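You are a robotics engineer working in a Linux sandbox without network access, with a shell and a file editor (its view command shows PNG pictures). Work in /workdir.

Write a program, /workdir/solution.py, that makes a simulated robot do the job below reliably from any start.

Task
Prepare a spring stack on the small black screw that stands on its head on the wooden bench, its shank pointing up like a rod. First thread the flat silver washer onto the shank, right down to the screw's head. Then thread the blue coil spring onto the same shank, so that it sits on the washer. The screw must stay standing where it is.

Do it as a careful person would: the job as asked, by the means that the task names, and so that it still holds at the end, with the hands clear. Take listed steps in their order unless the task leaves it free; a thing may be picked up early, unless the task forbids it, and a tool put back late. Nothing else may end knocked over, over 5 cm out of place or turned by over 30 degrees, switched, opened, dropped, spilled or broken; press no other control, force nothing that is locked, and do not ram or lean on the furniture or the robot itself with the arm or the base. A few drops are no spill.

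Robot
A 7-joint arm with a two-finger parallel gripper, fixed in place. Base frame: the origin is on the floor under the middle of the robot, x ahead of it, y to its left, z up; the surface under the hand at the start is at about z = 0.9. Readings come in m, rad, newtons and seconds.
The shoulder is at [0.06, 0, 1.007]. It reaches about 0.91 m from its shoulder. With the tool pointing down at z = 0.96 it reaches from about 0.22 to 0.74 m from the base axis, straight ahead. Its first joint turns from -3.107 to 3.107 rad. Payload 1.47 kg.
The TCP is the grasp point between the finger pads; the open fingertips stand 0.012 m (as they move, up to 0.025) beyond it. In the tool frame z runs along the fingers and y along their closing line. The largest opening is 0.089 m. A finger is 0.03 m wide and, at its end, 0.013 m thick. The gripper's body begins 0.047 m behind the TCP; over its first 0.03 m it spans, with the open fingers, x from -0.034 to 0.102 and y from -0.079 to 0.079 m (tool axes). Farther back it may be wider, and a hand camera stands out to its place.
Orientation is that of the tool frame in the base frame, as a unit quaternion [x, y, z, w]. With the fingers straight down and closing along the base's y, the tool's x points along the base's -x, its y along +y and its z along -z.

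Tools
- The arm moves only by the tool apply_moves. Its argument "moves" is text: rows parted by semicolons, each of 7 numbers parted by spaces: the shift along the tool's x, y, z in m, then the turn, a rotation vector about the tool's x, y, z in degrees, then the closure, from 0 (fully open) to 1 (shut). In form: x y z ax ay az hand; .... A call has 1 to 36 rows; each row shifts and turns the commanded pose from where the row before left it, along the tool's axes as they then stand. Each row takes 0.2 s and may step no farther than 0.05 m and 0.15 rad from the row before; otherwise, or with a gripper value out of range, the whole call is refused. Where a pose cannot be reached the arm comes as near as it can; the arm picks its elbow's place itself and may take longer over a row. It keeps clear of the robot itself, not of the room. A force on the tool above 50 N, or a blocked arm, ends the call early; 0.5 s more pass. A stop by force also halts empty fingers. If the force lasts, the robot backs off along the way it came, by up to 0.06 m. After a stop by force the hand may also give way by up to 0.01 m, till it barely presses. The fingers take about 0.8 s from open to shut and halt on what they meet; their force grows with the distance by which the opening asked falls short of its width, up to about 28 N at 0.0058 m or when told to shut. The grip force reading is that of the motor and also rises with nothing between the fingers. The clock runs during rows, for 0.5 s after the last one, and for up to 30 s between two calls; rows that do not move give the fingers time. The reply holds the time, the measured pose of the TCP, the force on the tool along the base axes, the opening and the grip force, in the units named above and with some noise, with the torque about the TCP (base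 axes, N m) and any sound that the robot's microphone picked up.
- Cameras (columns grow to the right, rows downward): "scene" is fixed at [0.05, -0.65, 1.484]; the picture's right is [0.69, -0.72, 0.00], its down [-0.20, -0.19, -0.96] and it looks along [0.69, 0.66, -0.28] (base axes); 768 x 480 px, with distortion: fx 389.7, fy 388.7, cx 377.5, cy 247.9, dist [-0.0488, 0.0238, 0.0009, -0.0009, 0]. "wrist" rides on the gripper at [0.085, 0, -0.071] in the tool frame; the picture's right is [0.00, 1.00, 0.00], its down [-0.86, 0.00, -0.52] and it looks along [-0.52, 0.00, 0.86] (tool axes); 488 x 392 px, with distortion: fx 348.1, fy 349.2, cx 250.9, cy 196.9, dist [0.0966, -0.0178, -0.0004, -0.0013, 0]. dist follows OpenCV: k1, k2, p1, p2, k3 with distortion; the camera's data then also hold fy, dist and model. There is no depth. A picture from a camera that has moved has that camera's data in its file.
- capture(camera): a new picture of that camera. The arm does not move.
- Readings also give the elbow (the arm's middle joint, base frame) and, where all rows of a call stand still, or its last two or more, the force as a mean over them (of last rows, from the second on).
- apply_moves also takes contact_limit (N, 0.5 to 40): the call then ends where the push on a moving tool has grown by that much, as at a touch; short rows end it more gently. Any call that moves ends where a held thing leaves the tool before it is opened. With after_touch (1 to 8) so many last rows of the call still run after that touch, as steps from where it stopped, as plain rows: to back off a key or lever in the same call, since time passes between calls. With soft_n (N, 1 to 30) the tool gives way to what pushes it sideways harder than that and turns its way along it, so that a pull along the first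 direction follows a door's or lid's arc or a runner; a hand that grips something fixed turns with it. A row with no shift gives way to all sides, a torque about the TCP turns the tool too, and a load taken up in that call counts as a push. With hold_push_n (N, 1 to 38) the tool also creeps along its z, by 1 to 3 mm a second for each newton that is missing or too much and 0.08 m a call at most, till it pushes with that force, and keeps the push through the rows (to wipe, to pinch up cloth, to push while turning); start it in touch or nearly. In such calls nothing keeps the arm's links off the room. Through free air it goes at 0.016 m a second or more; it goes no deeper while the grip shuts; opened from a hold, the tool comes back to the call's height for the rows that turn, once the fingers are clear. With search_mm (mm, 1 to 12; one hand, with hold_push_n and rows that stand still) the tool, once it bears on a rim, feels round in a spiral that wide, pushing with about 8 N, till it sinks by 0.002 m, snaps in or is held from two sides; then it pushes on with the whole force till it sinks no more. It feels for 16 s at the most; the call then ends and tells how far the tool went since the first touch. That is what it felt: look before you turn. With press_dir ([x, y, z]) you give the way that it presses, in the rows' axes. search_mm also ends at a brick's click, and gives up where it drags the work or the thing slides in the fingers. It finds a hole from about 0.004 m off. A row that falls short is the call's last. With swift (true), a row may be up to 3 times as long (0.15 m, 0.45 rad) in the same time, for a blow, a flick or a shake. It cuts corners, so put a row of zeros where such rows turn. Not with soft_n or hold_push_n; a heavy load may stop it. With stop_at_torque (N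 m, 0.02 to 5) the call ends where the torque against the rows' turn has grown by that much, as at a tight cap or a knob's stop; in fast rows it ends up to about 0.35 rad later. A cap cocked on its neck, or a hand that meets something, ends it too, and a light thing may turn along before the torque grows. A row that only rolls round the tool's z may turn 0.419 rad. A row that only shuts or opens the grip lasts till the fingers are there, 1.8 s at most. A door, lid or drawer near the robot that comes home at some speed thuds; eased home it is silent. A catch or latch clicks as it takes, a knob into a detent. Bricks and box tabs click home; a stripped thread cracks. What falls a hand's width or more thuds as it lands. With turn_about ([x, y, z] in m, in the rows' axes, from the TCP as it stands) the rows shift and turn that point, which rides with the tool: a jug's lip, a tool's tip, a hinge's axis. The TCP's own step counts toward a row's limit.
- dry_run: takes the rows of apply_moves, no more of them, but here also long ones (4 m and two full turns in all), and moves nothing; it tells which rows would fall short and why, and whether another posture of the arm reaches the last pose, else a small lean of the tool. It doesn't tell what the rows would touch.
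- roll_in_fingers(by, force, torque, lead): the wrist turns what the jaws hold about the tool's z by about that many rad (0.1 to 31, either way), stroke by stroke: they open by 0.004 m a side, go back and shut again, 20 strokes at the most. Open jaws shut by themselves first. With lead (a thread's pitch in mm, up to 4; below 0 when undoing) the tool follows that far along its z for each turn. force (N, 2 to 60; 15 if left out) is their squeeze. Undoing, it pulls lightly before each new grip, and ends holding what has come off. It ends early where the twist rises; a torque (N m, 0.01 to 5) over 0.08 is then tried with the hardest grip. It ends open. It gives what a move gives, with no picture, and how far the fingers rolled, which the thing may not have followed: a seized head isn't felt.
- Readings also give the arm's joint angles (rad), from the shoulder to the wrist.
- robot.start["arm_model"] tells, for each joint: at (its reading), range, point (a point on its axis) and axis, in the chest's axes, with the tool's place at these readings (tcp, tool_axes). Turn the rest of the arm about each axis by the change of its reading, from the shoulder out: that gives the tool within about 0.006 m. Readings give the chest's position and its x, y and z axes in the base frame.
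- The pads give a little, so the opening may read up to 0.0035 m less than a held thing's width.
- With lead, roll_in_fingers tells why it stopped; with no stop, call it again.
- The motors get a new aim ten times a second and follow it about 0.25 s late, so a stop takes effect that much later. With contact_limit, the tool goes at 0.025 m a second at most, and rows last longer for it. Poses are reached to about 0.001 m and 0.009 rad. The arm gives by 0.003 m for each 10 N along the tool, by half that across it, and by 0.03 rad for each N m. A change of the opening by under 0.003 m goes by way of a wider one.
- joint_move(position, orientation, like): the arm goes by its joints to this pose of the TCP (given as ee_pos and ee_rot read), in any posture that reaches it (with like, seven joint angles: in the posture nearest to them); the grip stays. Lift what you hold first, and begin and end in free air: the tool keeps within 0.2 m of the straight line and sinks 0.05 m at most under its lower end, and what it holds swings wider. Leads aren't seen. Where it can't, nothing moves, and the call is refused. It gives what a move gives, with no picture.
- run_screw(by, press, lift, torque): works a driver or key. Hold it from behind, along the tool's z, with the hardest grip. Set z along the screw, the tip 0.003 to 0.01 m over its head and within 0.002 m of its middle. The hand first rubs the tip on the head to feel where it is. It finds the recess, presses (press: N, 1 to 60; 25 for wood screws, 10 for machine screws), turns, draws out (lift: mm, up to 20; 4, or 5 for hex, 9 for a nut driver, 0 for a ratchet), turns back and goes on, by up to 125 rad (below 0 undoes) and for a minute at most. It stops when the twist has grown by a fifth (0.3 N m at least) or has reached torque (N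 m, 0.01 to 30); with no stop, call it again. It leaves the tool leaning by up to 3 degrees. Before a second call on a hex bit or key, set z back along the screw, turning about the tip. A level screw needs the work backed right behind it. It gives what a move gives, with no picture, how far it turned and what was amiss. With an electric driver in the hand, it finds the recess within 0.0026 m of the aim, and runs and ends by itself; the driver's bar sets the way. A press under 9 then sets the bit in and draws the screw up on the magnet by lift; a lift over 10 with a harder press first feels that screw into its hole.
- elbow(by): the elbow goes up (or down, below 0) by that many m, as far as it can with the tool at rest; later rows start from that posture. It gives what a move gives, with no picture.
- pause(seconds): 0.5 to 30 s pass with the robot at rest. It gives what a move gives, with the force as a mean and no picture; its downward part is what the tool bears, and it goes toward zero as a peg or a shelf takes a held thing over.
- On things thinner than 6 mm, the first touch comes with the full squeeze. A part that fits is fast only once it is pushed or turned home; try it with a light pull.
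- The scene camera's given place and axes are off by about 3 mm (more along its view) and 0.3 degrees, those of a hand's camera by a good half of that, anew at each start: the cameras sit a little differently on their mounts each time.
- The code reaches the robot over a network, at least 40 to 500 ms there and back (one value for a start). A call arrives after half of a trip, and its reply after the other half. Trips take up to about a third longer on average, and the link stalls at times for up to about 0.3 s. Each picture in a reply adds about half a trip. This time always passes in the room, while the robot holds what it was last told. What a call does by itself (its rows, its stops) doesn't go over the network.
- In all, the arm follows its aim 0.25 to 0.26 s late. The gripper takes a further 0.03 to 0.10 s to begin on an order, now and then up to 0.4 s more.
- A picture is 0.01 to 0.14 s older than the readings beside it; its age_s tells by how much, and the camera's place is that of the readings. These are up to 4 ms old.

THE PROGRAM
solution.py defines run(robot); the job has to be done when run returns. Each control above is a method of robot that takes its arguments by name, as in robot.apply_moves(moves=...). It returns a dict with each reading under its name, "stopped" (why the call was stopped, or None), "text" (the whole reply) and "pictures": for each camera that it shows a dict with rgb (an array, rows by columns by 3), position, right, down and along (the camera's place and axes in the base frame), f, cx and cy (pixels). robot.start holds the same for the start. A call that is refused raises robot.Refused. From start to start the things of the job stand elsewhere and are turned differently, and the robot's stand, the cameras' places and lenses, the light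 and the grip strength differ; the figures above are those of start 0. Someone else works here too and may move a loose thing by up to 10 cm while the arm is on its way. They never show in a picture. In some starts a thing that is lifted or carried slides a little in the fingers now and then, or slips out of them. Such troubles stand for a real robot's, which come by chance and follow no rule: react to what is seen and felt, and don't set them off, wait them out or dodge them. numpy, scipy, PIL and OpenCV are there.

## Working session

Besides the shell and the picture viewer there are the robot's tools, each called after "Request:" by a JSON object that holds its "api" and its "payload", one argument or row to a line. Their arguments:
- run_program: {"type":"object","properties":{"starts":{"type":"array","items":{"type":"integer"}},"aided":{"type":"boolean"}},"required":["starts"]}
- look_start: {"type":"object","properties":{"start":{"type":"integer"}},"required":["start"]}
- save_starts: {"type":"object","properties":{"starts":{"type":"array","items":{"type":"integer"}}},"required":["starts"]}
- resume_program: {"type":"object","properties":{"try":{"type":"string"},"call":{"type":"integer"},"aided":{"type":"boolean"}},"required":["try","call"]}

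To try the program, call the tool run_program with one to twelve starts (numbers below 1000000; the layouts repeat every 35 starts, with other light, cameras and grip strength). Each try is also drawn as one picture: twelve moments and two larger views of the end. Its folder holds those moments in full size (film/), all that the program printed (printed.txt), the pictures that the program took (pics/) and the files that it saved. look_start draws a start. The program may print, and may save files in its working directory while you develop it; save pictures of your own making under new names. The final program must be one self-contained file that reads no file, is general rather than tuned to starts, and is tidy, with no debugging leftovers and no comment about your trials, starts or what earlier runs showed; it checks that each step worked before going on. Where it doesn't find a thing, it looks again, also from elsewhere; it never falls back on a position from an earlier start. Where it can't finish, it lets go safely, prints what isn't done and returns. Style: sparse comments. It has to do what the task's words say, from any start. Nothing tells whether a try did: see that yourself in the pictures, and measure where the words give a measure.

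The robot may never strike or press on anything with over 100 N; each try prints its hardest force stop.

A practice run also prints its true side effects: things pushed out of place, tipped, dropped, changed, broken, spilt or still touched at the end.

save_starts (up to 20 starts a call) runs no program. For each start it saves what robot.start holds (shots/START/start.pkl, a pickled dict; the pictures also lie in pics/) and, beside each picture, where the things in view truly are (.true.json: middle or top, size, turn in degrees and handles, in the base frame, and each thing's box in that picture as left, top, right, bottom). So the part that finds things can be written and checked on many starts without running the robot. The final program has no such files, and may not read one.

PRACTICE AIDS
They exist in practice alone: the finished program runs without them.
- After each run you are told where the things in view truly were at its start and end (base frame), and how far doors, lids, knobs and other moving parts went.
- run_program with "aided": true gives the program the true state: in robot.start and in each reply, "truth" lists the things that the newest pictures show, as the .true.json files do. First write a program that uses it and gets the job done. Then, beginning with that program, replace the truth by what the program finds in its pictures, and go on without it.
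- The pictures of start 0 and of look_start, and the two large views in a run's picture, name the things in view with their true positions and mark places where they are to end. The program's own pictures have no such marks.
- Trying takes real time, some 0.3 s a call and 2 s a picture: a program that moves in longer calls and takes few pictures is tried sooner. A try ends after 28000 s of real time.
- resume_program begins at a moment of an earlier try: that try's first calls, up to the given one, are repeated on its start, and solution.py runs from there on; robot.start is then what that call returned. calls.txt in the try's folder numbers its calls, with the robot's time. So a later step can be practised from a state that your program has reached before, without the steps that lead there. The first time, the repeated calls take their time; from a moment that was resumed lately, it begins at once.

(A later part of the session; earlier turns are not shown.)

Request:
{"api": "run_program", "payload": {
  "starts": [143,178,213,149,184,219,153,170,168,159,141,152],
  "aided": true
}}

```text
start 143: the program ran to its end; ended at 137 s after 73 calls; force stops 0; side effects: none; picture: runs/018_start143/film.png
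truly, at the start (base frame, m): washer middle [0.728, 0.252, 0.901], turned -105.0 degrees; cap screw middle [0.726, 0.158, 0.915], turned 2.0 degrees; die spring middle [0.719, 0.03, 0.919], turned -147.0 degrees; red shop rag middle [0.354, 0.311, 0.903]
truly, at the end (base frame, m): washer middle [0.726, 0.157, 0.911], turned -121.0 degrees; cap screw middle [0.726, 0.158, 0.915], turned 2.0 degrees; die spring middle [0.725, 0.157, 0.931], turned -138.0 degrees; o-ring middle [0.761, 0.116, 0.902], turned -135.0 degrees; inspection stamp middle [0.82, 0.354, 0.934], turned -45.0 degrees; felt oil dauber middle [0.898, 0.276, 0.943], turned -135.0 degrees; blue parts bin middle [0.74, -0.103, 0.93], turned -45.0 degrees; cracked rusty washer middle [0.731, -0.13, 0.905], turned 35.0 degrees; blue ink pad middle [0.735, 0.438, 0.906], turned -45.0 degrees; red shop rag middle [0.354, 0.311, 0.903]; paint brush middle [0.966, -0.089, 0.908], turned -42.0 degrees; green parts bin middle [0.867, -0.231, 0.93], turned -45.0 degrees
The washer and the spring are on the screw.
t 137.0 retries 1

start 178: the program ran to its end; ended at 204 s after 97 calls; force stops 0; side effects: none; picture: runs/018_start178/film.png
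truly, at the start (base frame, m): washer middle [0.728, 0.252, 0.901], turned -105.0 degrees; cap screw middle [0.726, 0.158, 0.915], turned 2.0 degrees; die spring middle [0.719, 0.031, 0.919], turned -147.0 degrees; red shop rag middle [0.354, 0.311, 0.903]
truly, at the end (base frame, m): washer middle [0.726, 0.158, 0.911], turned -123.0 degrees; cap screw middle [0.726, 0.158, 0.915], turned 2.0 degrees; die spring middle [0.727, 0.158, 0.931], turned -158.0 degrees; o-ring middle [0.761, 0.116, 0.902], turned -135.0 degrees; inspection stamp middle [0.82, 0.354, 0.934], turned -45.0 degrees; felt oil dauber middle [0.898, 0.276, 0.943], turned -135.0 degrees; blue parts bin middle [0.74, -0.103, 0.93], turned -45.0 degrees; left finishing bench drawer middle [0.612, 0.088, 0.778], slid to 0.0 (shut 0.0, open 0.415); blue ink pad middle [0.735, 0.439, 0.906], turned -45.0 degrees; felt oil pad middle [0.976, 0.198, 0.91], turned -135.0 degrees; red shop rag middle [0.354, 0.311, 0.903]; paint brush middle [0.966, -0.089, 0.908], turned -42.0 degrees
truly, parts that move: left finishing bench drawer slides from 0 (shut) to 415 (open) mm: 0 at the start, 0 to 0 on the way, 0 at the end
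The washer and the spring are on the screw.
t 203.5 retries 2

start 213: the program ran to its end; ended at 150 s after 72 calls; force stops 0; side effects: none; picture: runs/018_start213/film.png
truly, at the start (base frame, m): washer middle [0.728, 0.252, 0.901], turned -105.0 degrees; cap screw middle [0.726, 0.158, 0.915], turned 2.0 degrees; die spring middle [0.719, 0.031, 0.919], turned -147.0 degrees
truly, at the end (base frame, m): washer middle [0.726, 0.158, 0.911], turned -119.0 degrees; cap screw middle [0.726, 0.158, 0.915], turned 2.0 degrees; die spring middle [0.726, 0.158, 0.931], turned -139.0 degrees; o-ring middle [0.761, 0.116, 0.902], turned -135.0 degrees; inspection stamp middle [0.82, 0.354, 0.934], turned -45.0 degrees; felt oil dauber middle [0.898, 0.276, 0.943], turned -135.0 degrees; blue parts bin middle [0.74, -0.103, 0.93], turned -45.0 degrees; blue ink pad middle [0.735, 0.439, 0.906], turned -45.0 degrees; felt oil pad middle [0.976, 0.198, 0.91], turned -135.0 degrees; red shop rag middle [0.354, 0.311, 0.903]; paint brush middle [0.966, -0.089, 0.908], turned -42.0 degrees
The washer and the spring are on the screw.
t 149.3 retries 1

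start 149: the program ran to its end; ended at 110 s after 60 calls; force stops 0; side effects: none; picture: runs/018_start149/film.png
truly, at the start (base frame, m): washer middle [0.638, 0.236, 0.901], turned 3.0 degrees; cap screw middle [0.689, 0.005, 0.915], turned 1.0 degrees; die spring middle [0.791, 0.066, 0.919], turned -168.0 degrees; red shop rag middle [0.389, 0.347, 0.903]
truly, at the end (base frame, m): washer middle [0.69, 0.004, 0.911], turned -15.0 degrees; cap screw middle [0.689, 0.005, 0.915], turned 1.0 degrees; die spring middle [0.689, 0.005, 0.931], turned -176.0 degrees; blue parts bin middle [0.815, -0.107, 0.93], turned -45.0 degrees; o-ring middle [0.836, 0.112, 0.902], turned -135.0 degrees; green parts bin middle [0.942, -0.235, 0.93], turned -45.0 degrees; paint brush middle [1.041, -0.093, 0.908], turned -42.0 degrees; felt oil dauber middle [0.933, 0.311, 0.943], turned -135.0 degrees; felt oil pad middle [1.011, 0.234, 0.91], turned -135.0 degrees; inspection stamp middle [0.856, 0.389, 0.934], turned -45.0 degrees
The washer and the spring are on the screw.
t 109.7 retries 0

start 184: the program ran to its end; ended at 173 s after 88 calls; force stops 0; side effects: none; picture: runs/018_start184/film.png
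truly, at the start (base frame, m): washer middle [0.638, 0.236, 0.901], turned 3.0 degrees; cap screw middle [0.689, 0.005, 0.915], turned 1.0 degrees; die spring middle [0.791, 0.066, 0.919], turned -168.0 degrees; red shop rag middle [0.389, 0.347, 0.903]
truly, at the end (base frame, m): washer middle [0.69, 0.005, 0.911], turned -16.0 degrees; cap screw middle [0.689, 0.005, 0.915], turned 1.0 degrees; die spring middle [0.689, 0.005, 0.931], turned -177.0 degrees; blue parts bin middle [0.815, -0.107, 0.93], turned -45.0 degrees; cracked rusty washer middle [0.806, -0.134, 0.905], turned 35.0 degrees; o-ring middle [0.836, 0.112, 0.902], turned -135.0 degrees; green parts bin middle [0.942, -0.235, 0.93], turned -45.0 degrees
The washer and the spring are on the screw.
t 173.0 retries 2

start 219: the program ran to its end; ended at 221 s after 116 calls; force stops 0; side effects: none; picture: runs/018_start219/film.png
truly, at the start (base frame, m): washer middle [0.639, 0.235, 0.901], turned 3.0 degrees; cap screw middle [0.689, 0.005, 0.915], turned 1.0 degrees; die spring middle [0.791, 0.066, 0.919], turned -168.0 degrees; red shop rag middle [0.389, 0.346, 0.903]
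truly, at the end (base frame, m): washer middle [0.69, 0.005, 0.911], turned -15.0 degrees; cap screw middle [0.689, 0.005, 0.915], turned 1.0 degrees; die spring middle [0.69, 0.004, 0.931], turned 47.0 degrees; blue parts bin middle [0.815, -0.107, 0.93], turned -45.0 degrees; o-ring middle [0.836, 0.112, 0.902], turned -135.0 degrees; green parts bin middle [0.942, -0.235, 0.93], turned -45.0 degrees; paint brush middle [1.041, -0.093, 0.908], turned -42.0 degrees; felt oil dauber middle [0.933, 0.311, 0.943], turned -135.0 degrees; felt oil pad middle [1.011, 0.233, 0.91], turned -135.0 degrees; inspection stamp middle [0.856, 0.389, 0.934], turned -45.0 degrees
The washer and the spring are on the screw.
t 220.5 retries 3

start 153: the program ran to its end; ended at 113 s after 60 calls; force stops 0; side effects: none; picture: runs/018_start153/film.png
truly, at the start (base frame, m): washer middle [0.559, 0.473, 0.901], turned 146.0 degrees; cap screw middle [0.648, 0.273, 0.915], turned 130.0 degrees; die spring middle [0.588, 0.344, 0.919], turned 84.0 degrees; red shop rag middle [0.318, 0.417, 0.903]
truly, at the end (base frame, m): washer middle [0.648, 0.274, 0.911], turned 128.0 degrees; cap screw middle [0.648, 0.273, 0.915], turned 129.0 degrees; die spring middle [0.648, 0.272, 0.931], turned 75.0 degrees; o-ring middle [0.747, 0.309, 0.902], turned -135.0 degrees; cracked rusty washer middle [0.737, 0.122, 0.905], turned -95.0 degrees; blue parts bin middle [0.726, 0.09, 0.93], turned -45.0 degrees; cracked rusty washer middle [0.718, 0.063, 0.905], turned 35.0 degrees; inspection stamp middle [0.785, 0.46, 0.934], turned -45.0 degrees; felt oil dauber middle [0.863, 0.382, 0.943], turned -135.0 degrees; blue ink pad middle [0.7, 0.544, 0.906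], turned -45.0 degrees; felt oil pad middle [0.94, 0.304, 0.91], turned -135.0 degrees; red shop rag middle [0.318, 0.417, 0.903]; paint brush middle [0.952, 0.104, 0.908], turned -42.0 degrees; green parts bin middle [0.853, -0.037, 0.93], turned -45.0 degrees
The washer and the spring are on the screw.
t 113.3 retries 0

start 170: the program ran to its end; ended at 240 s after 105 calls; force stops 0; side effects: none; picture: runs/018_start170/film.png
truly, at the start (base frame, m): washer middle [0.699, 0.219, 0.901], turned -146.0 degrees; cap screw middle [0.68, 0.033, 0.915], turned 77.0 degrees; die spring middle [0.497, 0.226, 0.919], turned -15.0 degrees; red shop rag middle [0.354, 0.382, 0.903]
truly, at the end (base frame, m): washer middle [0.68, 0.033, 0.911], turned -141.0 degrees; cap screw middle [0.68, 0.033, 0.915], turned 77.0 degrees; die spring middle [0.681, 0.032, 0.931], turned -41.0 degrees; blue parts bin middle [0.746, -0.039, 0.93], turned -45.0 degrees; cracked rusty washer middle [0.757, -0.007, 0.905], turned -95.0 degrees; cracked rusty washer middle [0.737, -0.066, 0.905], turned 35.0 degrees; o-ring middle [0.767, 0.18, 0.902], turned -135.0 degrees; green parts bin middle [0.873, -0.166, 0.93], turned -45.0 degrees; left finishing bench drawer middle [0.612, 0.158, 0.778], slid to 0.0 (shut 0.0, open 0.415); paint brush middle [0.972, -0.025, 0.908], turned -42.0 degrees; felt oil dauber middle [0.898, 0.347, 0.943], turned -135.0 degrees; felt oil pad middle [0.976, 0.269, 0.91], turned -135.0 degrees; inspection stamp middle [0.82, 0.424, 0.934], turned -45.0 degrees
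truly, parts that move: left finishing bench drawer slides from 0 (shut) to 415 (open) mm: 0 at the start, 0 to 0 on the way, 0 at the end
The washer and the spring are on the screw.
t 240.4 retries 3

start 168: the program ran to its end; ended at 139 s after 69 calls; force stops 0; side effects: none; picture: runs/018_start168/film.png
truly, at the start (base frame, m): washer middle [0.576, 0.121, 0.901], turned 5.0 degrees; cap screw middle [0.58, -0.039, 0.915], turned 17.0 degrees; die spring middle [0.553, 0.003, 0.919], turned 50.0 degrees; red shop rag middle [0.354, 0.311, 0.903]
truly, at the end (base frame, m): washer middle [0.58, -0.039, 0.911], turned -11.0 degrees; cap screw middle [0.58, -0.039, 0.915], turned 17.0 degrees; die spring middle [0.58, -0.039, 0.931], turned 55.0 degrees; blue parts bin middle [0.659, -0.119, 0.93], turned -45.0 degrees; cracked rusty washer middle [0.67, -0.087, 0.905], turned -95.0 degrees; cracked rusty washer middle [0.65, -0.146, 0.905], turned 35.0 degrees; o-ring middle [0.68, 0.101, 0.902], turned -135.0 degrees; left finishing bench drawer middle [0.612, 0.088, 0.778], slid to 0.0 (shut 0.0, open 0.415); green parts bin middle [0.786, -0.246, 0.93], turned -45.0 degrees; paint brush middle [0.885, -0.104, 0.908], turned -42.0 degrees
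truly, parts that move: left finishing bench drawer slides from 0 (shut) to 415 (open) mm: 0 at the start, 0 to 0 on the way, 0 at the end
The washer and the spring are on the screw.
t 138.4 retries 0

start 159: the program ran to its end; ended at 132 s after 62 calls; force stops 0; side effects: none; picture: runs/018_start159/film.png
truly, at the start (base frame, m): washer middle [0.636, 0.302, 0.901], turned -13.0 degrees; cap screw middle [0.594, 0.078, 0.915], turned 35.0 degrees; die spring middle [0.538, 0.093, 0.919], turned 144.0 degrees; red shop rag middle [0.283, 0.311, 0.903]; route card middle [0.509, 0.566, 0.901], turned -41.0 degrees
truly, at the end (base frame, m): washer middle [0.593, 0.078, 0.911], turned -5.0 degrees; cap screw middle [0.594, 0.078, 0.915], turned 35.0 degrees; die spring middle [0.594, 0.077, 0.931], turned 145.0 degrees; blue parts bin middle [0.677, -0.03, 0.93], turned -45.0 degrees; cracked rusty washer middle [0.688, 0.002, 0.905], turned -95.0 degrees; cracked rusty washer middle [0.669, -0.057, 0.905], turned 35.0 degrees; o-ring middle [0.699, 0.19, 0.902], turned -135.0 degrees; felt oil dauber middle [0.827, 0.276, 0.943], turned -135.0 degrees; inspection stamp middle [0.749, 0.354, 0.934], turned -45.0 degrees; green parts bin middle [0.805, -0.157, 0.93], turned -45.0 degrees; paint brush middle [0.904, -0.015, 0.908], turned -42.0 degrees; felt oil pad middle [0.905, 0.198, 0.91], turned -135.0 degrees; blue ink pad middle [0.665, 0.439, 0.906], turned -45.0 degrees; red shop rag middle [0.283, 0.311, 0.903]
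The washer and the spring are on the screw.
t 132.3 retries 0

start 141: the program ran to its end; ended at 200 s after 100 calls; force stops 0; side effects: none; picture: runs/018_start141/film.png
truly, at the start (base frame, m): washer middle [0.654, 0.305, 0.901], turned -157.0 degrees; cap screw middle [0.66, 0.254, 0.915], turned -153.0 degrees; die spring middle [0.511, 0.08, 0.919], turned 170.0 degrees
truly, at the end (base frame, m): washer middle [0.659, 0.254, 0.911], turned -172.0 degrees; cap screw middle [0.66, 0.254, 0.915], turned -153.0 degrees; die spring middle [0.658, 0.254, 0.931], turned 175.0 degrees; o-ring middle [0.773, 0.264, 0.902], turned -135.0 degrees; inspection stamp middle [0.785, 0.389, 0.934], turned -45.0 degrees; felt oil dauber middle [0.863, 0.311, 0.943], turned -135.0 degrees; blue parts bin middle [0.752, 0.045, 0.93], turned -45.0 degrees; blue ink pad middle [0.7, 0.474, 0.906], turned -45.0 degrees; cracked rusty washer middle [0.743, 0.018, 0.905], turned 35.0 degrees; felt oil pad middle [0.94, 0.234, 0.91], turned -135.0 degrees; red shop rag middle [0.318, 0.346, 0.903]; route card middle [0.544, 0.601, 0.901], turned -41.0 degrees; paint brush middle [0.978, 0.059, 0.908], turned -42.0 degrees; green parts bin middle [0.879, -0.083, 0.93], turned -45.0 degrees
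truly, parts that move: left finishing bench drawer slides from 0 (shut) to 415 (open) mm: 0 at the start, 0 to 0 on the way, 0 at the end
The washer and the spring are on the screw.
t 199.4 retries 2

start 152: the program ran to its end; ended at 129 s after 61 calls; force stops 0; side effects: none; picture: runs/018_start152/film.png
truly, at the start (base frame, m): washer middle [0.647, 0.199, 0.901], turned 59.0 degrees; cap screw middle [0.645, 0.118, 0.915], turned 110.0 degrees; die spring middle [0.727, 0.181, 0.919], turned -15.0 degrees
truly, at the end (base frame, m): washer middle [0.646, 0.117, 0.911], turned 51.0 degrees; cap screw middle [0.645, 0.117, 0.915], turned 110.0 degrees; die spring middle [0.645, 0.115, 0.931], turned -14.0 degrees; blue parts bin middle [0.771, -0.006, 0.93], turned -45.0 degrees; o-ring middle [0.793, 0.213, 0.902], turned -135.0 degrees; inspection stamp middle [0.82, 0.354, 0.934], turned -45.0 degrees; felt oil dauber middle [0.898, 0.276, 0.943], turned -135.0 degrees; blue ink pad middle [0.735, 0.439, 0.906], turned -45.0 degrees; felt oil pad middle [0.976, 0.198, 0.91], turned -135.0 degrees; green parts bin middle [0.899, -0.133, 0.93], turned -45.0 degrees; red shop rag middle [0.354, 0.311, 0.903]; paint brush middle [0.998, 0.008, 0.908], turned -42.0 degrees
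The washer and the spring are on the screw.
t 128.8 retries 0
```

```bash
cd /workdir && ls && wc -l src/*.py solution.py && cat build.py
```

```text
base.py
bench.py
bench1.txt
build.py
cm.py
dev.py
dev_017.py
exp.py
fit0.py
lg.py
mont.py
mv.py
pics
qs.py
runs
shots
solution.py
src
src_013
start0
summ.py
t1.py
t10.py
t11.py
t12.py
t2.py
t3.py
t4.py
t5.py
t6.py
t6b.py
t7.py
t8.py
t9.py
tdet.py
tr.py
v
   393 src/a_vision.py
   133 src/b_arm.py
   514 src/c_job.py
    30 src/x1.py
    20 src/x2.py
    30 src/z_dev.py
  1076 solution.py
  2196 total
import sys,re
parts=[open(f'src/{n}.py').read().rstrip('\n') for n in ('a_vision','b_arm','c_job')]
s='\n\n\n'.join(parts)+'\n'
if 'final' in sys.argv:
    s=''.join(l for l in s.splitlines(True) if not l.strip().startswith('trace('))
else:
    s+='\n\n'+open('src/z_dev.py').read()
open('solution.py','w').write(s)
```

```bash
cd /workdir && cat src/a_vision.py
```

```text
"""Thread a washer and then a coil spring onto a screw that stands on its head."""
from collections import namedtuple
from itertools import combinations, product

import cv2
import numpy as np
from scipy import ndimage
from scipy.optimize import least_squares
from scipy.spatial import ConvexHull
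from scipy.spatial.transform import Rotation

BENCH = 0.9
UP = np.array([0.0, 0.0, 1.0])
OPEN = 0.089
TIP = 0.025          # fingertips beyond the TCP when the hand is nearly shut
HEAD_TOP = 0.0095
SHANK_TOP = 0.0295

# Outlines are coaxial cylinders (radius, bottom, top), measured from the part's foot.
Part = namedtuple('Part', 'name cylinders hole radius height')
SCREW = Part('screw', ((0.0079, 0.0008, HEAD_TOP), (0.005, HEAD_TOP, SHANK_TOP)), 0, 0.008, SHANK_TOP)
SHANK = Part('screw', ((0.005, 0.018, SHANK_TOP),), 0, 0.005, SHANK_TOP)
WASHER = Part('washer', ((0.012, 0.0025, 0.0025),), 0.0062, 0.012, 0.0025)
SPRING = Part('spring', ((0.0119, 0.0012, 0.0368),), 0, 0.0125, 0.038)

Fit = namedtuple('Fit', 'foot axis quality')


def unit(v):
    return v / np.linalg.norm(v, axis=-1, keepdims=True)


def turn(vector):
    return cv2.Rodrigues(np.asarray(vector, float))[0]


def heading(angle):
    return np.array([np.cos(angle), np.sin(angle), 0.0])


def on_bench(xy, height=0.0):
    return np.array([xy[0], xy[1], BENCH + height])


def apart(a, b):
    return float(np.hypot(a[0] - b[0], a[1] - b[1]))


def ring(radius, z, count):
    a = np.arange(count) * 2 * np.pi / count
    return np.c_[radius * np.cos(a), radius * np.sin(a), np.full(count, z)]


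def basis(axis):
    side = unit(np.cross(axis, np.eye(3)[np.argmin(np.abs(axis))]))
    return np.c_[side, np.cross(axis, side), axis]


def miss(eye, rays, cylinders):
    """By how much rays pass outside cylinders that stand on the origin (below 0: inside)."""
    slope = rays[..., :2] / rays[..., 2:]
    gaps = []
    for radius, bottom, top in cylinders:
        q = eye[..., :2] + (bottom - eye[..., 2:]) * slope
        t = np.clip(-(q * slope).sum(-1) / ((slope * slope).sum(-1) + 1e-12), 0, top - bottom)
        gaps.append(np.linalg.norm(q + t[..., None] * slope, axis=-1) - radius)
    return np.min(gaps, axis=0)


def sample(image, uv):
    return ndimage.map_coordinates(image, [uv[..., 1], uv[..., 0]], order=1, mode='nearest')


def resample(polygon, count):
    closed = np.r_[polygon, polygon[:1]]
    length = np.r_[0, np.cumsum(np.linalg.norm(np.diff(closed, axis=0), axis=1))]
    at = np.linspace(0, length[-1], count, endpoint=False)
    return np.c_[np.interp(at, length, closed[:, 0]), np.interp(at, length, closed[:, 1])]


def small_holes(mask):
    labels, _ = ndimage.label(~mask)
    return ~mask & (np.bincount(labels.ravel()) < 0.03 * mask.size)[labels] & ndimage.binary_fill_holes(mask)


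class View:
    """A wrist picture with its camera and its colour cues, taken relative to the wood."""

    def __init__(self, picture, tcp, tool, width):
        self.tcp, self.tool = tcp, tool
        self.eye = np.array(picture['position'], float)
        self.axes = Rotation.from_matrix(np.c_[picture['right'], picture['down'], picture['along']]).as_matrix()
        self.focal = np.array([picture['f'], picture.get('fy', picture['f'])])
        self.centre = np.array([picture['cx'], picture['cy']])
        self.dist = np.array(picture.get('dist', np.zeros(5)), float)

        rgb = cv2.GaussianBlur(np.asarray(picture['rgb'], np.float32), (0, 0), 0.6)
        self.size = np.array(rgb.shape[1::-1])
        red, green, blue = rgb.transpose(2, 0, 1)
        level = rgb.max(axis=2)
        tint = np.log((blue + 12) / (red + 12))
        leaf = np.log((green + 12) / (red + 12))
        wood = (level > 0.75 * np.percentile(level, 90)) & (tint < -0.08) & (tint > -0.9) & (leaf > -0.45)
        if wood.sum() < 500:
            wood = level >= np.median(level)
        self.level = level / max(np.median(level[wood]), 1.0)
        self.tint = tint - np.median(tint[wood])
        self.leaf = leaf - np.median(leaf[wood])
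        self.blue = np.maximum(np.clip((self.tint - 0.55) / 0.4, 0, 1), small_holes(self.tint > 0.75))
        self.dark = np.clip(np.log(0.8 / (self.level + 0.01)) / 1.1, 0, 1) * (1 - self.blue)
        self.clear = self.beside_fingers(width)
        self.clutter = self.things()

    def distort(self, n):
        k1, k2, p1, p2, k3 = self.dist
        x, y = n[..., 0], n[..., 1]
        r2 = x * x + y * y
        gain = 1 + r2 * (k1 + r2 * (k2 + r2 * k3))
        return np.stack([x * gain + 2 * p1 * x * y + p2 * (r2 + 2 * x * x),
                         y * gain + p1 * (r2 + 2 * y * y) + 2 * p2 * x * y], axis=-1)

    def project(self, points):
        c = (points - self.eye) @ self.axes
        n = np.clip(c[..., :2] / np.maximum(c[..., 2:], 1e-3), -1.2, 1.2)
        return self.distort(n) * self.focal + self.centre

    def camera_rays(self, uv):
        seen = (uv - self.centre) / self.focal
        n = seen.copy()
        for _ in range(8):
            n += seen - self.distort(n)
        return np.concatenate([n, np.ones_like(n[..., :1])], axis=-1)

    def at_height(self, uv, z):
        rays = self.camera_rays(uv) @ self.axes.T
        return self.eye + rays * (z - self.eye[2]) / np.minimum(rays[..., 2:], -1e-3)

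    def scale(self, point):
        return self.focal[0] / max((point - self.eye) @ self.axes[:, 2], 0.02)

    def inside(self, uv):
        return ((uv > 2) & (uv < self.size - 3)).all(axis=-1)

    def shows(self, uv):
        return self.inside(uv) & (sample(self.clear, uv) > 0.5)

    def beside_fingers(self, width):
        clear = np.ones(self.level.shape, np.float32)
        tip = TIP - 0.013 * (width / OPEN) ** 3
        for side in (-1, 1):
            corners = [(x, side * (width / 2 + y), tip + z) for x in (-0.016, 0.017)
                       for y, z in ((-0.001, 0.001), (0.008, 0.001), (-0.001, -0.07), (0.027, -0.07))]
            uv = self.project(self.tcp + np.array(corners) @ self.tool.T)
            cv2.fillConvexPoly(clear, cv2.convexHull(uv.astype(np.int32)), 0)
        return clear

    def cue(self, part):
        """An image in which the part stands out by about 1 from the wood."""
        if part.name == 'screw':
            return -self.level / 0.6
        if part.name == 'spring':
            return np.minimum(self.tint, 0.65) / 0.77
        return self.tint / 0.28

    def things(self):
        """Mask of whatever is plainly not bench: strong colours and small dark things."""
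        dark = (self.level < 0.33) & (self.clear > 0.5)
        labels, _ = ndimage.label(dark)
        small = np.bincount(labels.ravel()) < 0.03 * dark.size
        coloured = (self.tint > 0.7) | (self.leaf > 0.4) | (self.leaf < -0.45)
        mask = cv2.morphologyEx((coloured | (dark & small[labels])).astype(np.uint8),
                                cv2.MORPH_CLOSE, np.ones((7, 7), np.uint8))
        return ndimage.binary_dilation(ndimage.binary_fill_holes(mask), iterations=2)


def outline(view, part, foot, axis):
    """Points on the part's outline in the picture, their outward normals, and which are on its hole."""
    frame = basis(axis)
    rims = [(c, 1) for c in part.cylinders]
    if part.hole:
        rims.append(((part.hole, part.height, part.height), -1))
    found = []
    for (radius, bottom, top), sign in rims:
        corners = view.project(foot + np.r_[ring(radius, bottom, 48), ring(radius, top, 48)] @ frame.T)
        hull = cv2.convexHull(corners.astype(np.float32))[:, 0].astype(float)
        uv = resample(hull, int(np.clip(cv2.arcLength(hull.astype(np.float32), True) / 1.5, 16, 200)))
        tangent = np.roll(uv, -1, axis=0) - np.roll(uv, 1, axis=0)
        normal = unit(np.c_[tangent[:, 1], -tangent[:, 0]] + 1e-9)
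        normal *= np.sign(((uv - uv.mean(axis=0)) * normal).sum())
        rays = view.camera_rays(uv + 1.5 * normal) @ view.axes.T @ frame
        keep = (sign < 0) | (miss((view.eye - foot) @ frame, rays, part.cylinders) > 0.6 / view.scale(foot))
        found.append((uv[keep], sign * normal[keep], np.full(keep.sum(), sign < 0)))
    return [np.concatenate(column) for column in zip(*found)]


def find_edges(view, part, uv, normal, reach):
    """The strongest step of the part's cue along each normal, and whether it is a sound one."""
    t = np.arange(-reach - 3, reach + 3.01, 0.25)
    line = uv[:, None] + t[None, :, None] * normal[:, None]
    slope = -4 * ndimage.gaussian_filter1d(sample(view.cue(part), line), 2.5, axis=1, order=1)
    best = (slope * (1 - 0.3 * (t / reach) ** 2))[:, 12:-12].argmax(axis=1) + 12
    row = np.arange(len(uv))
    for _ in range(3):
        best += np.sign(slope[row, best + 1] - slope[row, best - 1]).astype(int) * (
            np.maximum(slope[row, best + 1], slope[row, best - 1]) > slope[row, best])
    a, b, c = (slope[row, best + k] for k in (-1, 0, 1))
    shift = t[best] + 0.125 * np.clip((a - c) / np.minimum(a - 2 * b + c, -1e-9), -1, 1)
    edge = uv + shift[:, None] * normal
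    sound = (b > 0.09) & view.inside(edge)
    if part.name == 'washer':
        sound &= np.minimum(sample(view.level, edge + 2 * normal), sample(view.level, edge - 2 * normal)) > 0.3
    if part.name == 'spring':
        sound &= sample(view.tint, edge - 2 * normal) > 0.4
    return edge, sound


def edge_errors(view, part, foot, axis, rays, in_hole):
    frame = basis(axis)
    gaps = miss((view.eye - foot) @ frame, rays @ view.axes.T @ frame, part.cylinders)
    return np.where(in_hole, part.hole - part.radius - gaps, gaps) * view.scale(foot)


def fit_outline(view, part, place, spread, reach, select=None):
    """Fit the part's outline to the edges in a view.

    place(x) gives its foot and axis for the unknowns x, which start at 0 and have the given spread.
    """
    spread = np.r_[spread, 0.3, 0.3]     # the last unknowns are the swellings of hole and outline, as by blur
    x = np.zeros(len(spread))
    tolerance = (1.3 if part.name == 'spring' else 0.8) * max(1, view.scale(place(x)[0]) / 1800)
    for share in (1, 0.5, 0, 0):
        foot, axis = place(x * spread)
        uv, normal, in_hole = outline(view, part, foot, axis)
        keep = select(uv, normal) if select else np.ones(len(uv), bool)
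        edge, sound = find_edges(view, part, uv[keep], normal[keep], max(2.0, share * reach * view.scale(foot)))
        if sound.sum() < 12:
            return Fit(foot, axis, 0.0)
        rays, in_hole = view.camera_rays(edge[sound]), in_hole[keep][sound]

        def errors(x):
            return edge_errors(view, part, *place(x * spread), rays, in_hole) - (x * spread)[-1 - in_hole]

        x = least_squares(lambda x: np.r_[errors(x), 0.4 * x], x, loss='cauchy',
                          f_scale=tolerance * (0.6 + 1.5 * share), max_nfev=20).x
    return Fit(*place(x * spread), np.sum(np.abs(errors(x)) < tolerance) / keep.sum())


def fit_standing(view, part, foot, reach, select=None):
    return fit_outline(view, part, lambda x: (foot + np.r_[x[:2], 0], UP), [0.01, 0.01], reach, select)


def score_solid(view, part, feet):
    image = view.dark if part.name == 'screw' else view.blue
    heights = [(r, z) for r, bottom, top in part.cylinders for z in np.linspace(bottom, top, 3)]
    inner = view.project(feet[:, None] + np.vstack([ring(r - 0.002, z, 5) for r, z in heights]))
    around = np.vstack([ring(r + 0.0035, z, 12) for r, z in heights])
    eye = (view.eye - feet)[:, None]
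    outside = miss(eye, around - eye, part.cylinders) > 0.002
    outer = view.project(feet[:, None] + around)
    within = (sample(image, inner) * view.shows(inner)).mean(axis=1)
    without = np.where(view.shows(outer), sample(image, outer), 0.7)
    return within - (without * outside).sum(axis=1) / np.maximum(outside.sum(axis=1), 1)


def score_ring(view, part, feet):
    uv = [view.project(feet[:, None] + ring(r, part.height, 12)) for r in (0.003, 0.009, 0.0152)]
    hole, face, around = (sample(view.cue(part), points) for points in uv)
    level = sample(view.level, uv[1])
    step = np.clip(np.minimum(face - hole, face - around), -0.5, 0.8)
    plain = (face.max(axis=1) < 2.6) & (level.min(axis=1) > 0.35) & view.shows(uv[1]).all(axis=1)
    return (step.mean(axis=1) / 0.8 - 0.5 * face.std(axis=1)) * plain


def detect(view, part):
    """Fits at the places in reach where the part seems to rest on the bench."""
    stride = int(np.clip(0.0016 * view.focal[0] / (view.eye[2] - BENCH), 1, 4))
    uv = np.mgrid[0:view.size[0]:stride, 0:view.size[1]:stride].reshape(2, -1).T
    column, row = uv.T
    window = int(0.06 * view.focal[0] / (view.eye[2] - BENCH)) | 1
    if part.name == 'washer':
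        cue = np.clip(view.cue(part), -1, 2)
        local = cv2.blur(cue, (window // 3 | 1,) * 2) - cv2.blur(cue, (window,) * 2)
        likely = (local > 0.1) & (view.blue < 0.5) & (view.level > 0.3)
    else:
        image = view.dark if part.name == 'screw' else view.blue
        likely = (image > 0.6) & (cv2.blur(image, (window, window)) < 0.65)
    uv = uv[likely[row, column] & (view.clear[row, column] > 0.5)].astype(float)
    feet = view.at_height(uv, BENCH + (part.height if part.hole else part.height / 2))
    feet[:, 2] = BENCH
    feet = feet[np.hypot(feet[:, 0], feet[:, 1]) < 0.9]
    if not len(feet):
        return []
    scores = (score_ring if part.hole else score_solid)(view, part, feet)
    found = []
    for _ in range(3):
        best = scores.argmax()
        if scores[best] < (0.2 if part.hole else 0.45):
            break
        fit = fit_standing(view, part, feet[best], 0.003)
        if fit.quality > 0.6:
            found.append(fit)
        scores[np.linalg.norm(feet - feet[best], axis=1) < 0.02] = -1
    return found


def gaps_across(view, foot, axis, uv):
    """By how much points of the picture lie outside the spring's outline."""
    rims = view.project(foot + np.r_[ring(SPRING.radius, 0, 24), ring(SPRING.radius, SPRING.height, 24)] @ basis(axis).T)
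    sides = ConvexHull(rims).equations
    return (uv @ sides[:, :2].T + sides[:, 2]).max(axis=1) / view.scale(foot + axis * SPRING.height / 2)


def detect_lying(view):
    """Fits of a spring on its side to blue patches, with the spot under its middle as their foot."""
    mask = cv2.morphologyEx((view.tint > 0.6).astype(np.uint8), cv2.MORPH_CLOSE, np.ones((5, 5), np.uint8))
    found = []
    for contour in cv2.findContours(mask, cv2.RETR_EXTERNAL, cv2.CHAIN_APPROX_NONE)[0]:
        hull = cv2.convexHull(contour)[:, 0].astype(float)
        middle = view.at_height(hull.mean(axis=0), BENCH + SPRING.radius)
        area = cv2.contourArea(cv2.convexHull(contour)) / view.scale(middle) ** 2
        if not 0.0005 < area < 0.002 or not view.shows(hull).all():
            continue
        uv = resample(hull, 60)

        def errors(x, lying):
            """In millimetres; the unknowns are the middle's shift, the bearing and the outline's swelling."""
            axis = heading(x[2]) if lying else UP
            centre = on_bench(middle[:2] + 0.01 * x[:2], SPRING.radius if lying else SPRING.height / 2)
            return 1000 * gaps_across(view, centre - axis * SPRING.height / 2, axis, uv) - x[3]

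        standing, *lying = (least_squares(lambda x: np.r_[errors(x, k >= 0), 2 * (x[3] + 0.5)], [0, 0, k, 0], max_nfev=15)
                            for k in (-1, 0, 1, 2))
        best = min(lying, key=lambda result: result.cost)
        close = np.mean(np.abs(best.fun) < 1.5)
        quality = 0.8 + 0.2 * close if close > 0.6 and best.cost < 0.3 * standing.cost else 0.5 * close
        found.append(Fit(on_bench(middle[:2] + 0.01 * best.x[:2]), heading(best.x[2]), quality))
    return [fit for fit in found if fit.quality > 0.15 and np.hypot(*fit.foot[:2]) < 0.9]


def distinct(fits):
    """The fits, without those that lie on an earlier one."""
    kept = []
    for fit in fits:
        if all(apart(fit.foot, other.foot) > 0.022 for other in kept):
            kept.append(fit)
    return kept


def best_first(fits):
    return sorted(fits, key=lambda fit: -fit.quality)


def find(view, part):
    return distinct(best_first(detect(view, part) + (detect_lying(view) if part is SPRING else [])))


def unhidden(view, part, foot, axis):
    """A choice of outline points that keeps those which the given part doesn't cover."""
    frame = basis(axis)
    return lambda uv, normal: miss((view.eye - foot) @ frame, view.camera_rays(uv) @ view.axes.T @ frame,
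                                   part.cylinders) > 0.003


def fit_held_washer(view, grip):
    """Where the held washer sits, in the tool's frame. It can slide and tilt, but its depth there is known."""
    def place(x):
        return view.tcp + view.tool @ (grip.foot + x[:3] + [slide, 0, 0]), view.tool @ turn([0, x[3], 0]) @ grip.axis

    def not_on_blue(uv, normal):
        return sample(view.tint, uv + 4 * normal) < 0.7

    fits = []
    for slide in (0, -0.005, 0.005):
        fits.append(fit_outline(view, WASHER, place, [0.004, 0.002, 0.003, 0.15], 0.003, not_on_blue))
        if fits[-1].quality > 0.6:
            break
    fit = max(fits, key=lambda fit: fit.quality)
    eye, foot = (np.array([view.eye, fit.foot]) - view.tcp) @ view.tool
    return Fit(eye + (foot - eye) * (grip.foot[2] - eye[2]) / (foot[2] - eye[2]), fit.axis @ view.tool, fit.quality)


def has_shifted(before, after, grip):
    """Whether the edges of the held spring's upper end stand elsewhere in one picture than in the other."""
    middle = before.project(before.tcp + before.tool @ (grip.foot + SPRING.height * grip.axis))
    column, row = np.rint(middle).astype(int)
    patches = []
    for view, play in ((after, 3), (before, 0)):
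        slope = ndimage.gaussian_gradient_magnitude(np.log(view.level + 0.05), 0.7)
        edges = slope / (slope + 0.05)
        edges -= cv2.GaussianBlur(edges, (0, 0), 5)
        patches.append(edges[row - 38 - play:row + 38 + play, column - 28 - play:column + 28 + play])
    trace('match', cv2.matchTemplate(*patches, cv2.TM_CCOEFF_NORMED).max())
    return cv2.matchTemplate(*patches, cv2.TM_CCOEFF_NORMED).max() < 0.3
```

```bash
cd /workdir && cat src/b_arm.py
```

```text
SHOULDER = np.array([0.06, 0.0, 1.007])
SLACK = 0.004        # kept from the arm's full stretch
FOLDED = 0.27        # least distance from the shoulder to the wrist


def frame(yaw, lean=0.0):
    """Tool axes with the fingers down; a lean tips them away from the camera's side."""
    return turn([0, 0, yaw]) @ turn([0, -lean, 0]) @ np.diag([-1.0, 1.0, -1.0])


def azimuth(point):
    return np.arctan2(point[1] - SHOULDER[1], point[0] - SHOULDER[0])


def twist(point, yaw):
    """The hand's yaw relative to the arm, between -2 pi and 0, where the wrist's stops lie."""
    return -((azimuth(point) - yaw) % (2 * np.pi))


def rotation_between(a, b):
    return Rotation.from_matrix(a.T @ b).as_rotvec()


class Arm:
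    """Moves the tool to poses of the base frame, keeping track of the pose that it is aiming at."""

    def __init__(self, robot):
        self.robot = robot
        model = robot.start['arm_model']
        joints = np.array(model['point'])
        self.span = np.linalg.norm(joints[3] - joints[1]) + np.linalg.norm(joints[5] - joints[3])
        hand = np.array(model['tool_axes']) @ (model['tcp'] - joints[5])
        self.hand_length, self.hand_offset = hand[2], np.hypot(hand[0], hand[1])
        self.read(robot.start)
        self.aim, self.aim_tool = self.tcp, self.tool
        self.yaw, self.lean, self.opening = 0.0, 0.0, OPEN

    def read(self, reply):
        self.tcp = np.array(reply['ee_pos'], float)
        self.tool = Rotation.from_quat(reply['ee_rot']).as_matrix()
        self.width, self.squeeze = reply['width'], reply['grasp_force']
        self.elbow_height, self.swivel = reply['elbow'][2], reply['joint angles'][2]

    def stretch(self, position, yaw, lean):
        """The distance from the shoulder to the wrist in a pose."""
        x, y, z = (position - SHOULDER) @ frame(yaw, lean)
        return np.hypot(np.hypot(x, y) - self.hand_offset, z - self.hand_length)

    def reaches(self, position, yaw, lean):
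        return FOLDED < self.stretch(position, yaw, lean) < self.span - SLACK

    def within_reach(self, position, yaw, lean=0.0):
        """The position, drawn toward the base as far as it has to be."""
        position = np.array(position, float)
        while self.stretch(position, yaw, lean) > self.span - SLACK and apart(position, SHOULDER) > 0.3:
            position -= 0.001 * heading(azimuth(position))
        return position

    def jump(self, position, yaw):
        """Go to a pose by the joints, so that the elbow ends up on top."""
        posture = [azimuth(position), -0.1, 0, 1.4, 0, 1.5, -twist(position, yaw) - np.pi]
        orientation = Rotation.from_matrix(frame(yaw)).as_quat()
        self.read(self.robot.joint_move(position=list(position), orientation=list(orientation), like=posture))
        self.aim, self.aim_tool, self.yaw, self.lean = self.tcp, self.tool, yaw, 0.0

    def row(self, shift=(0, 0, 0), rotation=(0, 0, 0)):
        closure = np.clip(1 - self.opening / OPEN, 0, 1)
        return ' '.join('%.5f' % v for v in (*shift, *np.degrees(rotation), closure))

    def send(self, rows, **options):
        """Run rows, then let the readings correct the aim. True if nothing stopped them and the tool kept up."""
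        for first in range(0, len(rows), 36):
            reply = self.robot.apply_moves(moves='; '.join(rows[first:first + 36]), **options)
            if reply['stopped']:
                break
        self.read(reply)
        if self.elbow_height < SHOULDER[2] + 0.09:
            trace('ELBOW', self.elbow_height)
            self.read(self.robot.elbow(by=0.15))
        offset, rotation = self.tcp - self.aim, rotation_between(self.aim_tool, self.tool)
        lost = np.linalg.norm(offset[:2]) > 0.003 or np.linalg.norm(rotation) > 0.03
        gain = 1.0 if lost else 0.25
        self.aim = self.aim + offset * [gain, gain, 1.0 if reply['stopped'] or abs(offset[2]) > 0.002 else gain]
        self.aim_tool = self.aim_tool @ turn(gain * rotation)
        if lost:
            self.yaw = np.arctan2(-self.tool[0, 1], self.tool[1, 1])
            self.lean = np.arctan2(self.tool[:, 2] @ heading(self.yaw), -self.tool[2, 2])
        return not reply['stopped'] and np.linalg.norm(offset[:2]) < 0.006

    def path(self, start, goal, yaw, lean, step):
        """Poses along a straight line, turning the wrist the way round that keeps it off its stops."""
        first = np.array([*start, twist(start, self.yaw), self.lean])
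        last = np.array([*goal, twist(goal, yaw), lean])
        swing = np.hypot(last[3] - first[3] + azimuth(goal) - azimuth(start), last[4] - first[4])
        count = int(max(np.linalg.norm(goal - start) / step, swing / 0.125)) + 1
        poses = [(pose[:3], azimuth(pose) + pose[3], pose[4]) for pose in np.linspace(first, last, count + 1)[1:]]
        if swing > 0.2:
            poses[:-1] = [(self.within_reach(*pose), *pose[1:]) for pose in poses[:-1]]
        return poses

    def rows_to(self, position, yaw=None, lean=None, step=0.035):
        """The rows that lead to a pose, which becomes the aim."""
        rows = []
        for point, self.yaw, self.lean in self.path(self.aim, np.array(position), self.yaw if yaw is None else yaw,
                                                    self.lean if lean is None else lean, step):
            rotation = rotation_between(self.aim_tool, frame(self.yaw, self.lean))
            count = int(max(np.linalg.norm(point - self.aim) / 0.048, np.linalg.norm(rotation) / 0.145)) + 1
            for goal in np.linspace(self.aim, point, count + 1)[1:]:
                rows.append(self.row((goal - self.aim) @ self.aim_tool, rotation / count))
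                self.aim, self.aim_tool = goal, self.aim_tool @ turn(rotation / count)
        return rows

    def move(self, position, yaw=None, lean=None, step=0.035, **options):
        return self.send(self.rows_to(position, yaw, lean, step), **options)

    def lower(self, z, step=0.001):
        """Go straight down to a height. False if a touch came first."""
        return self.move([self.aim[0], self.aim[1], z], step=step, contact_limit=2)

    def rise(self, z, step=0.02):
        """Go up to a height, straight at first and then inward if the reach demands it."""
        for level in (min(z, self.aim[2] + 0.05), z):
            if level > self.aim[2] + 0.002:
                goal = self.within_reach([self.aim[0], self.aim[1], level], self.yaw, self.lean)
                if not self.move(goal, step=step):
                    return False
        return True

    def grip(self, opening, steps=1, rest=2, **options):
        rows = []
        for self.opening in np.linspace(self.opening, opening, steps + 1)[1:]:
            rows.append(self.row())
        return self.send(rows + [self.row()] * rest, **options)
```

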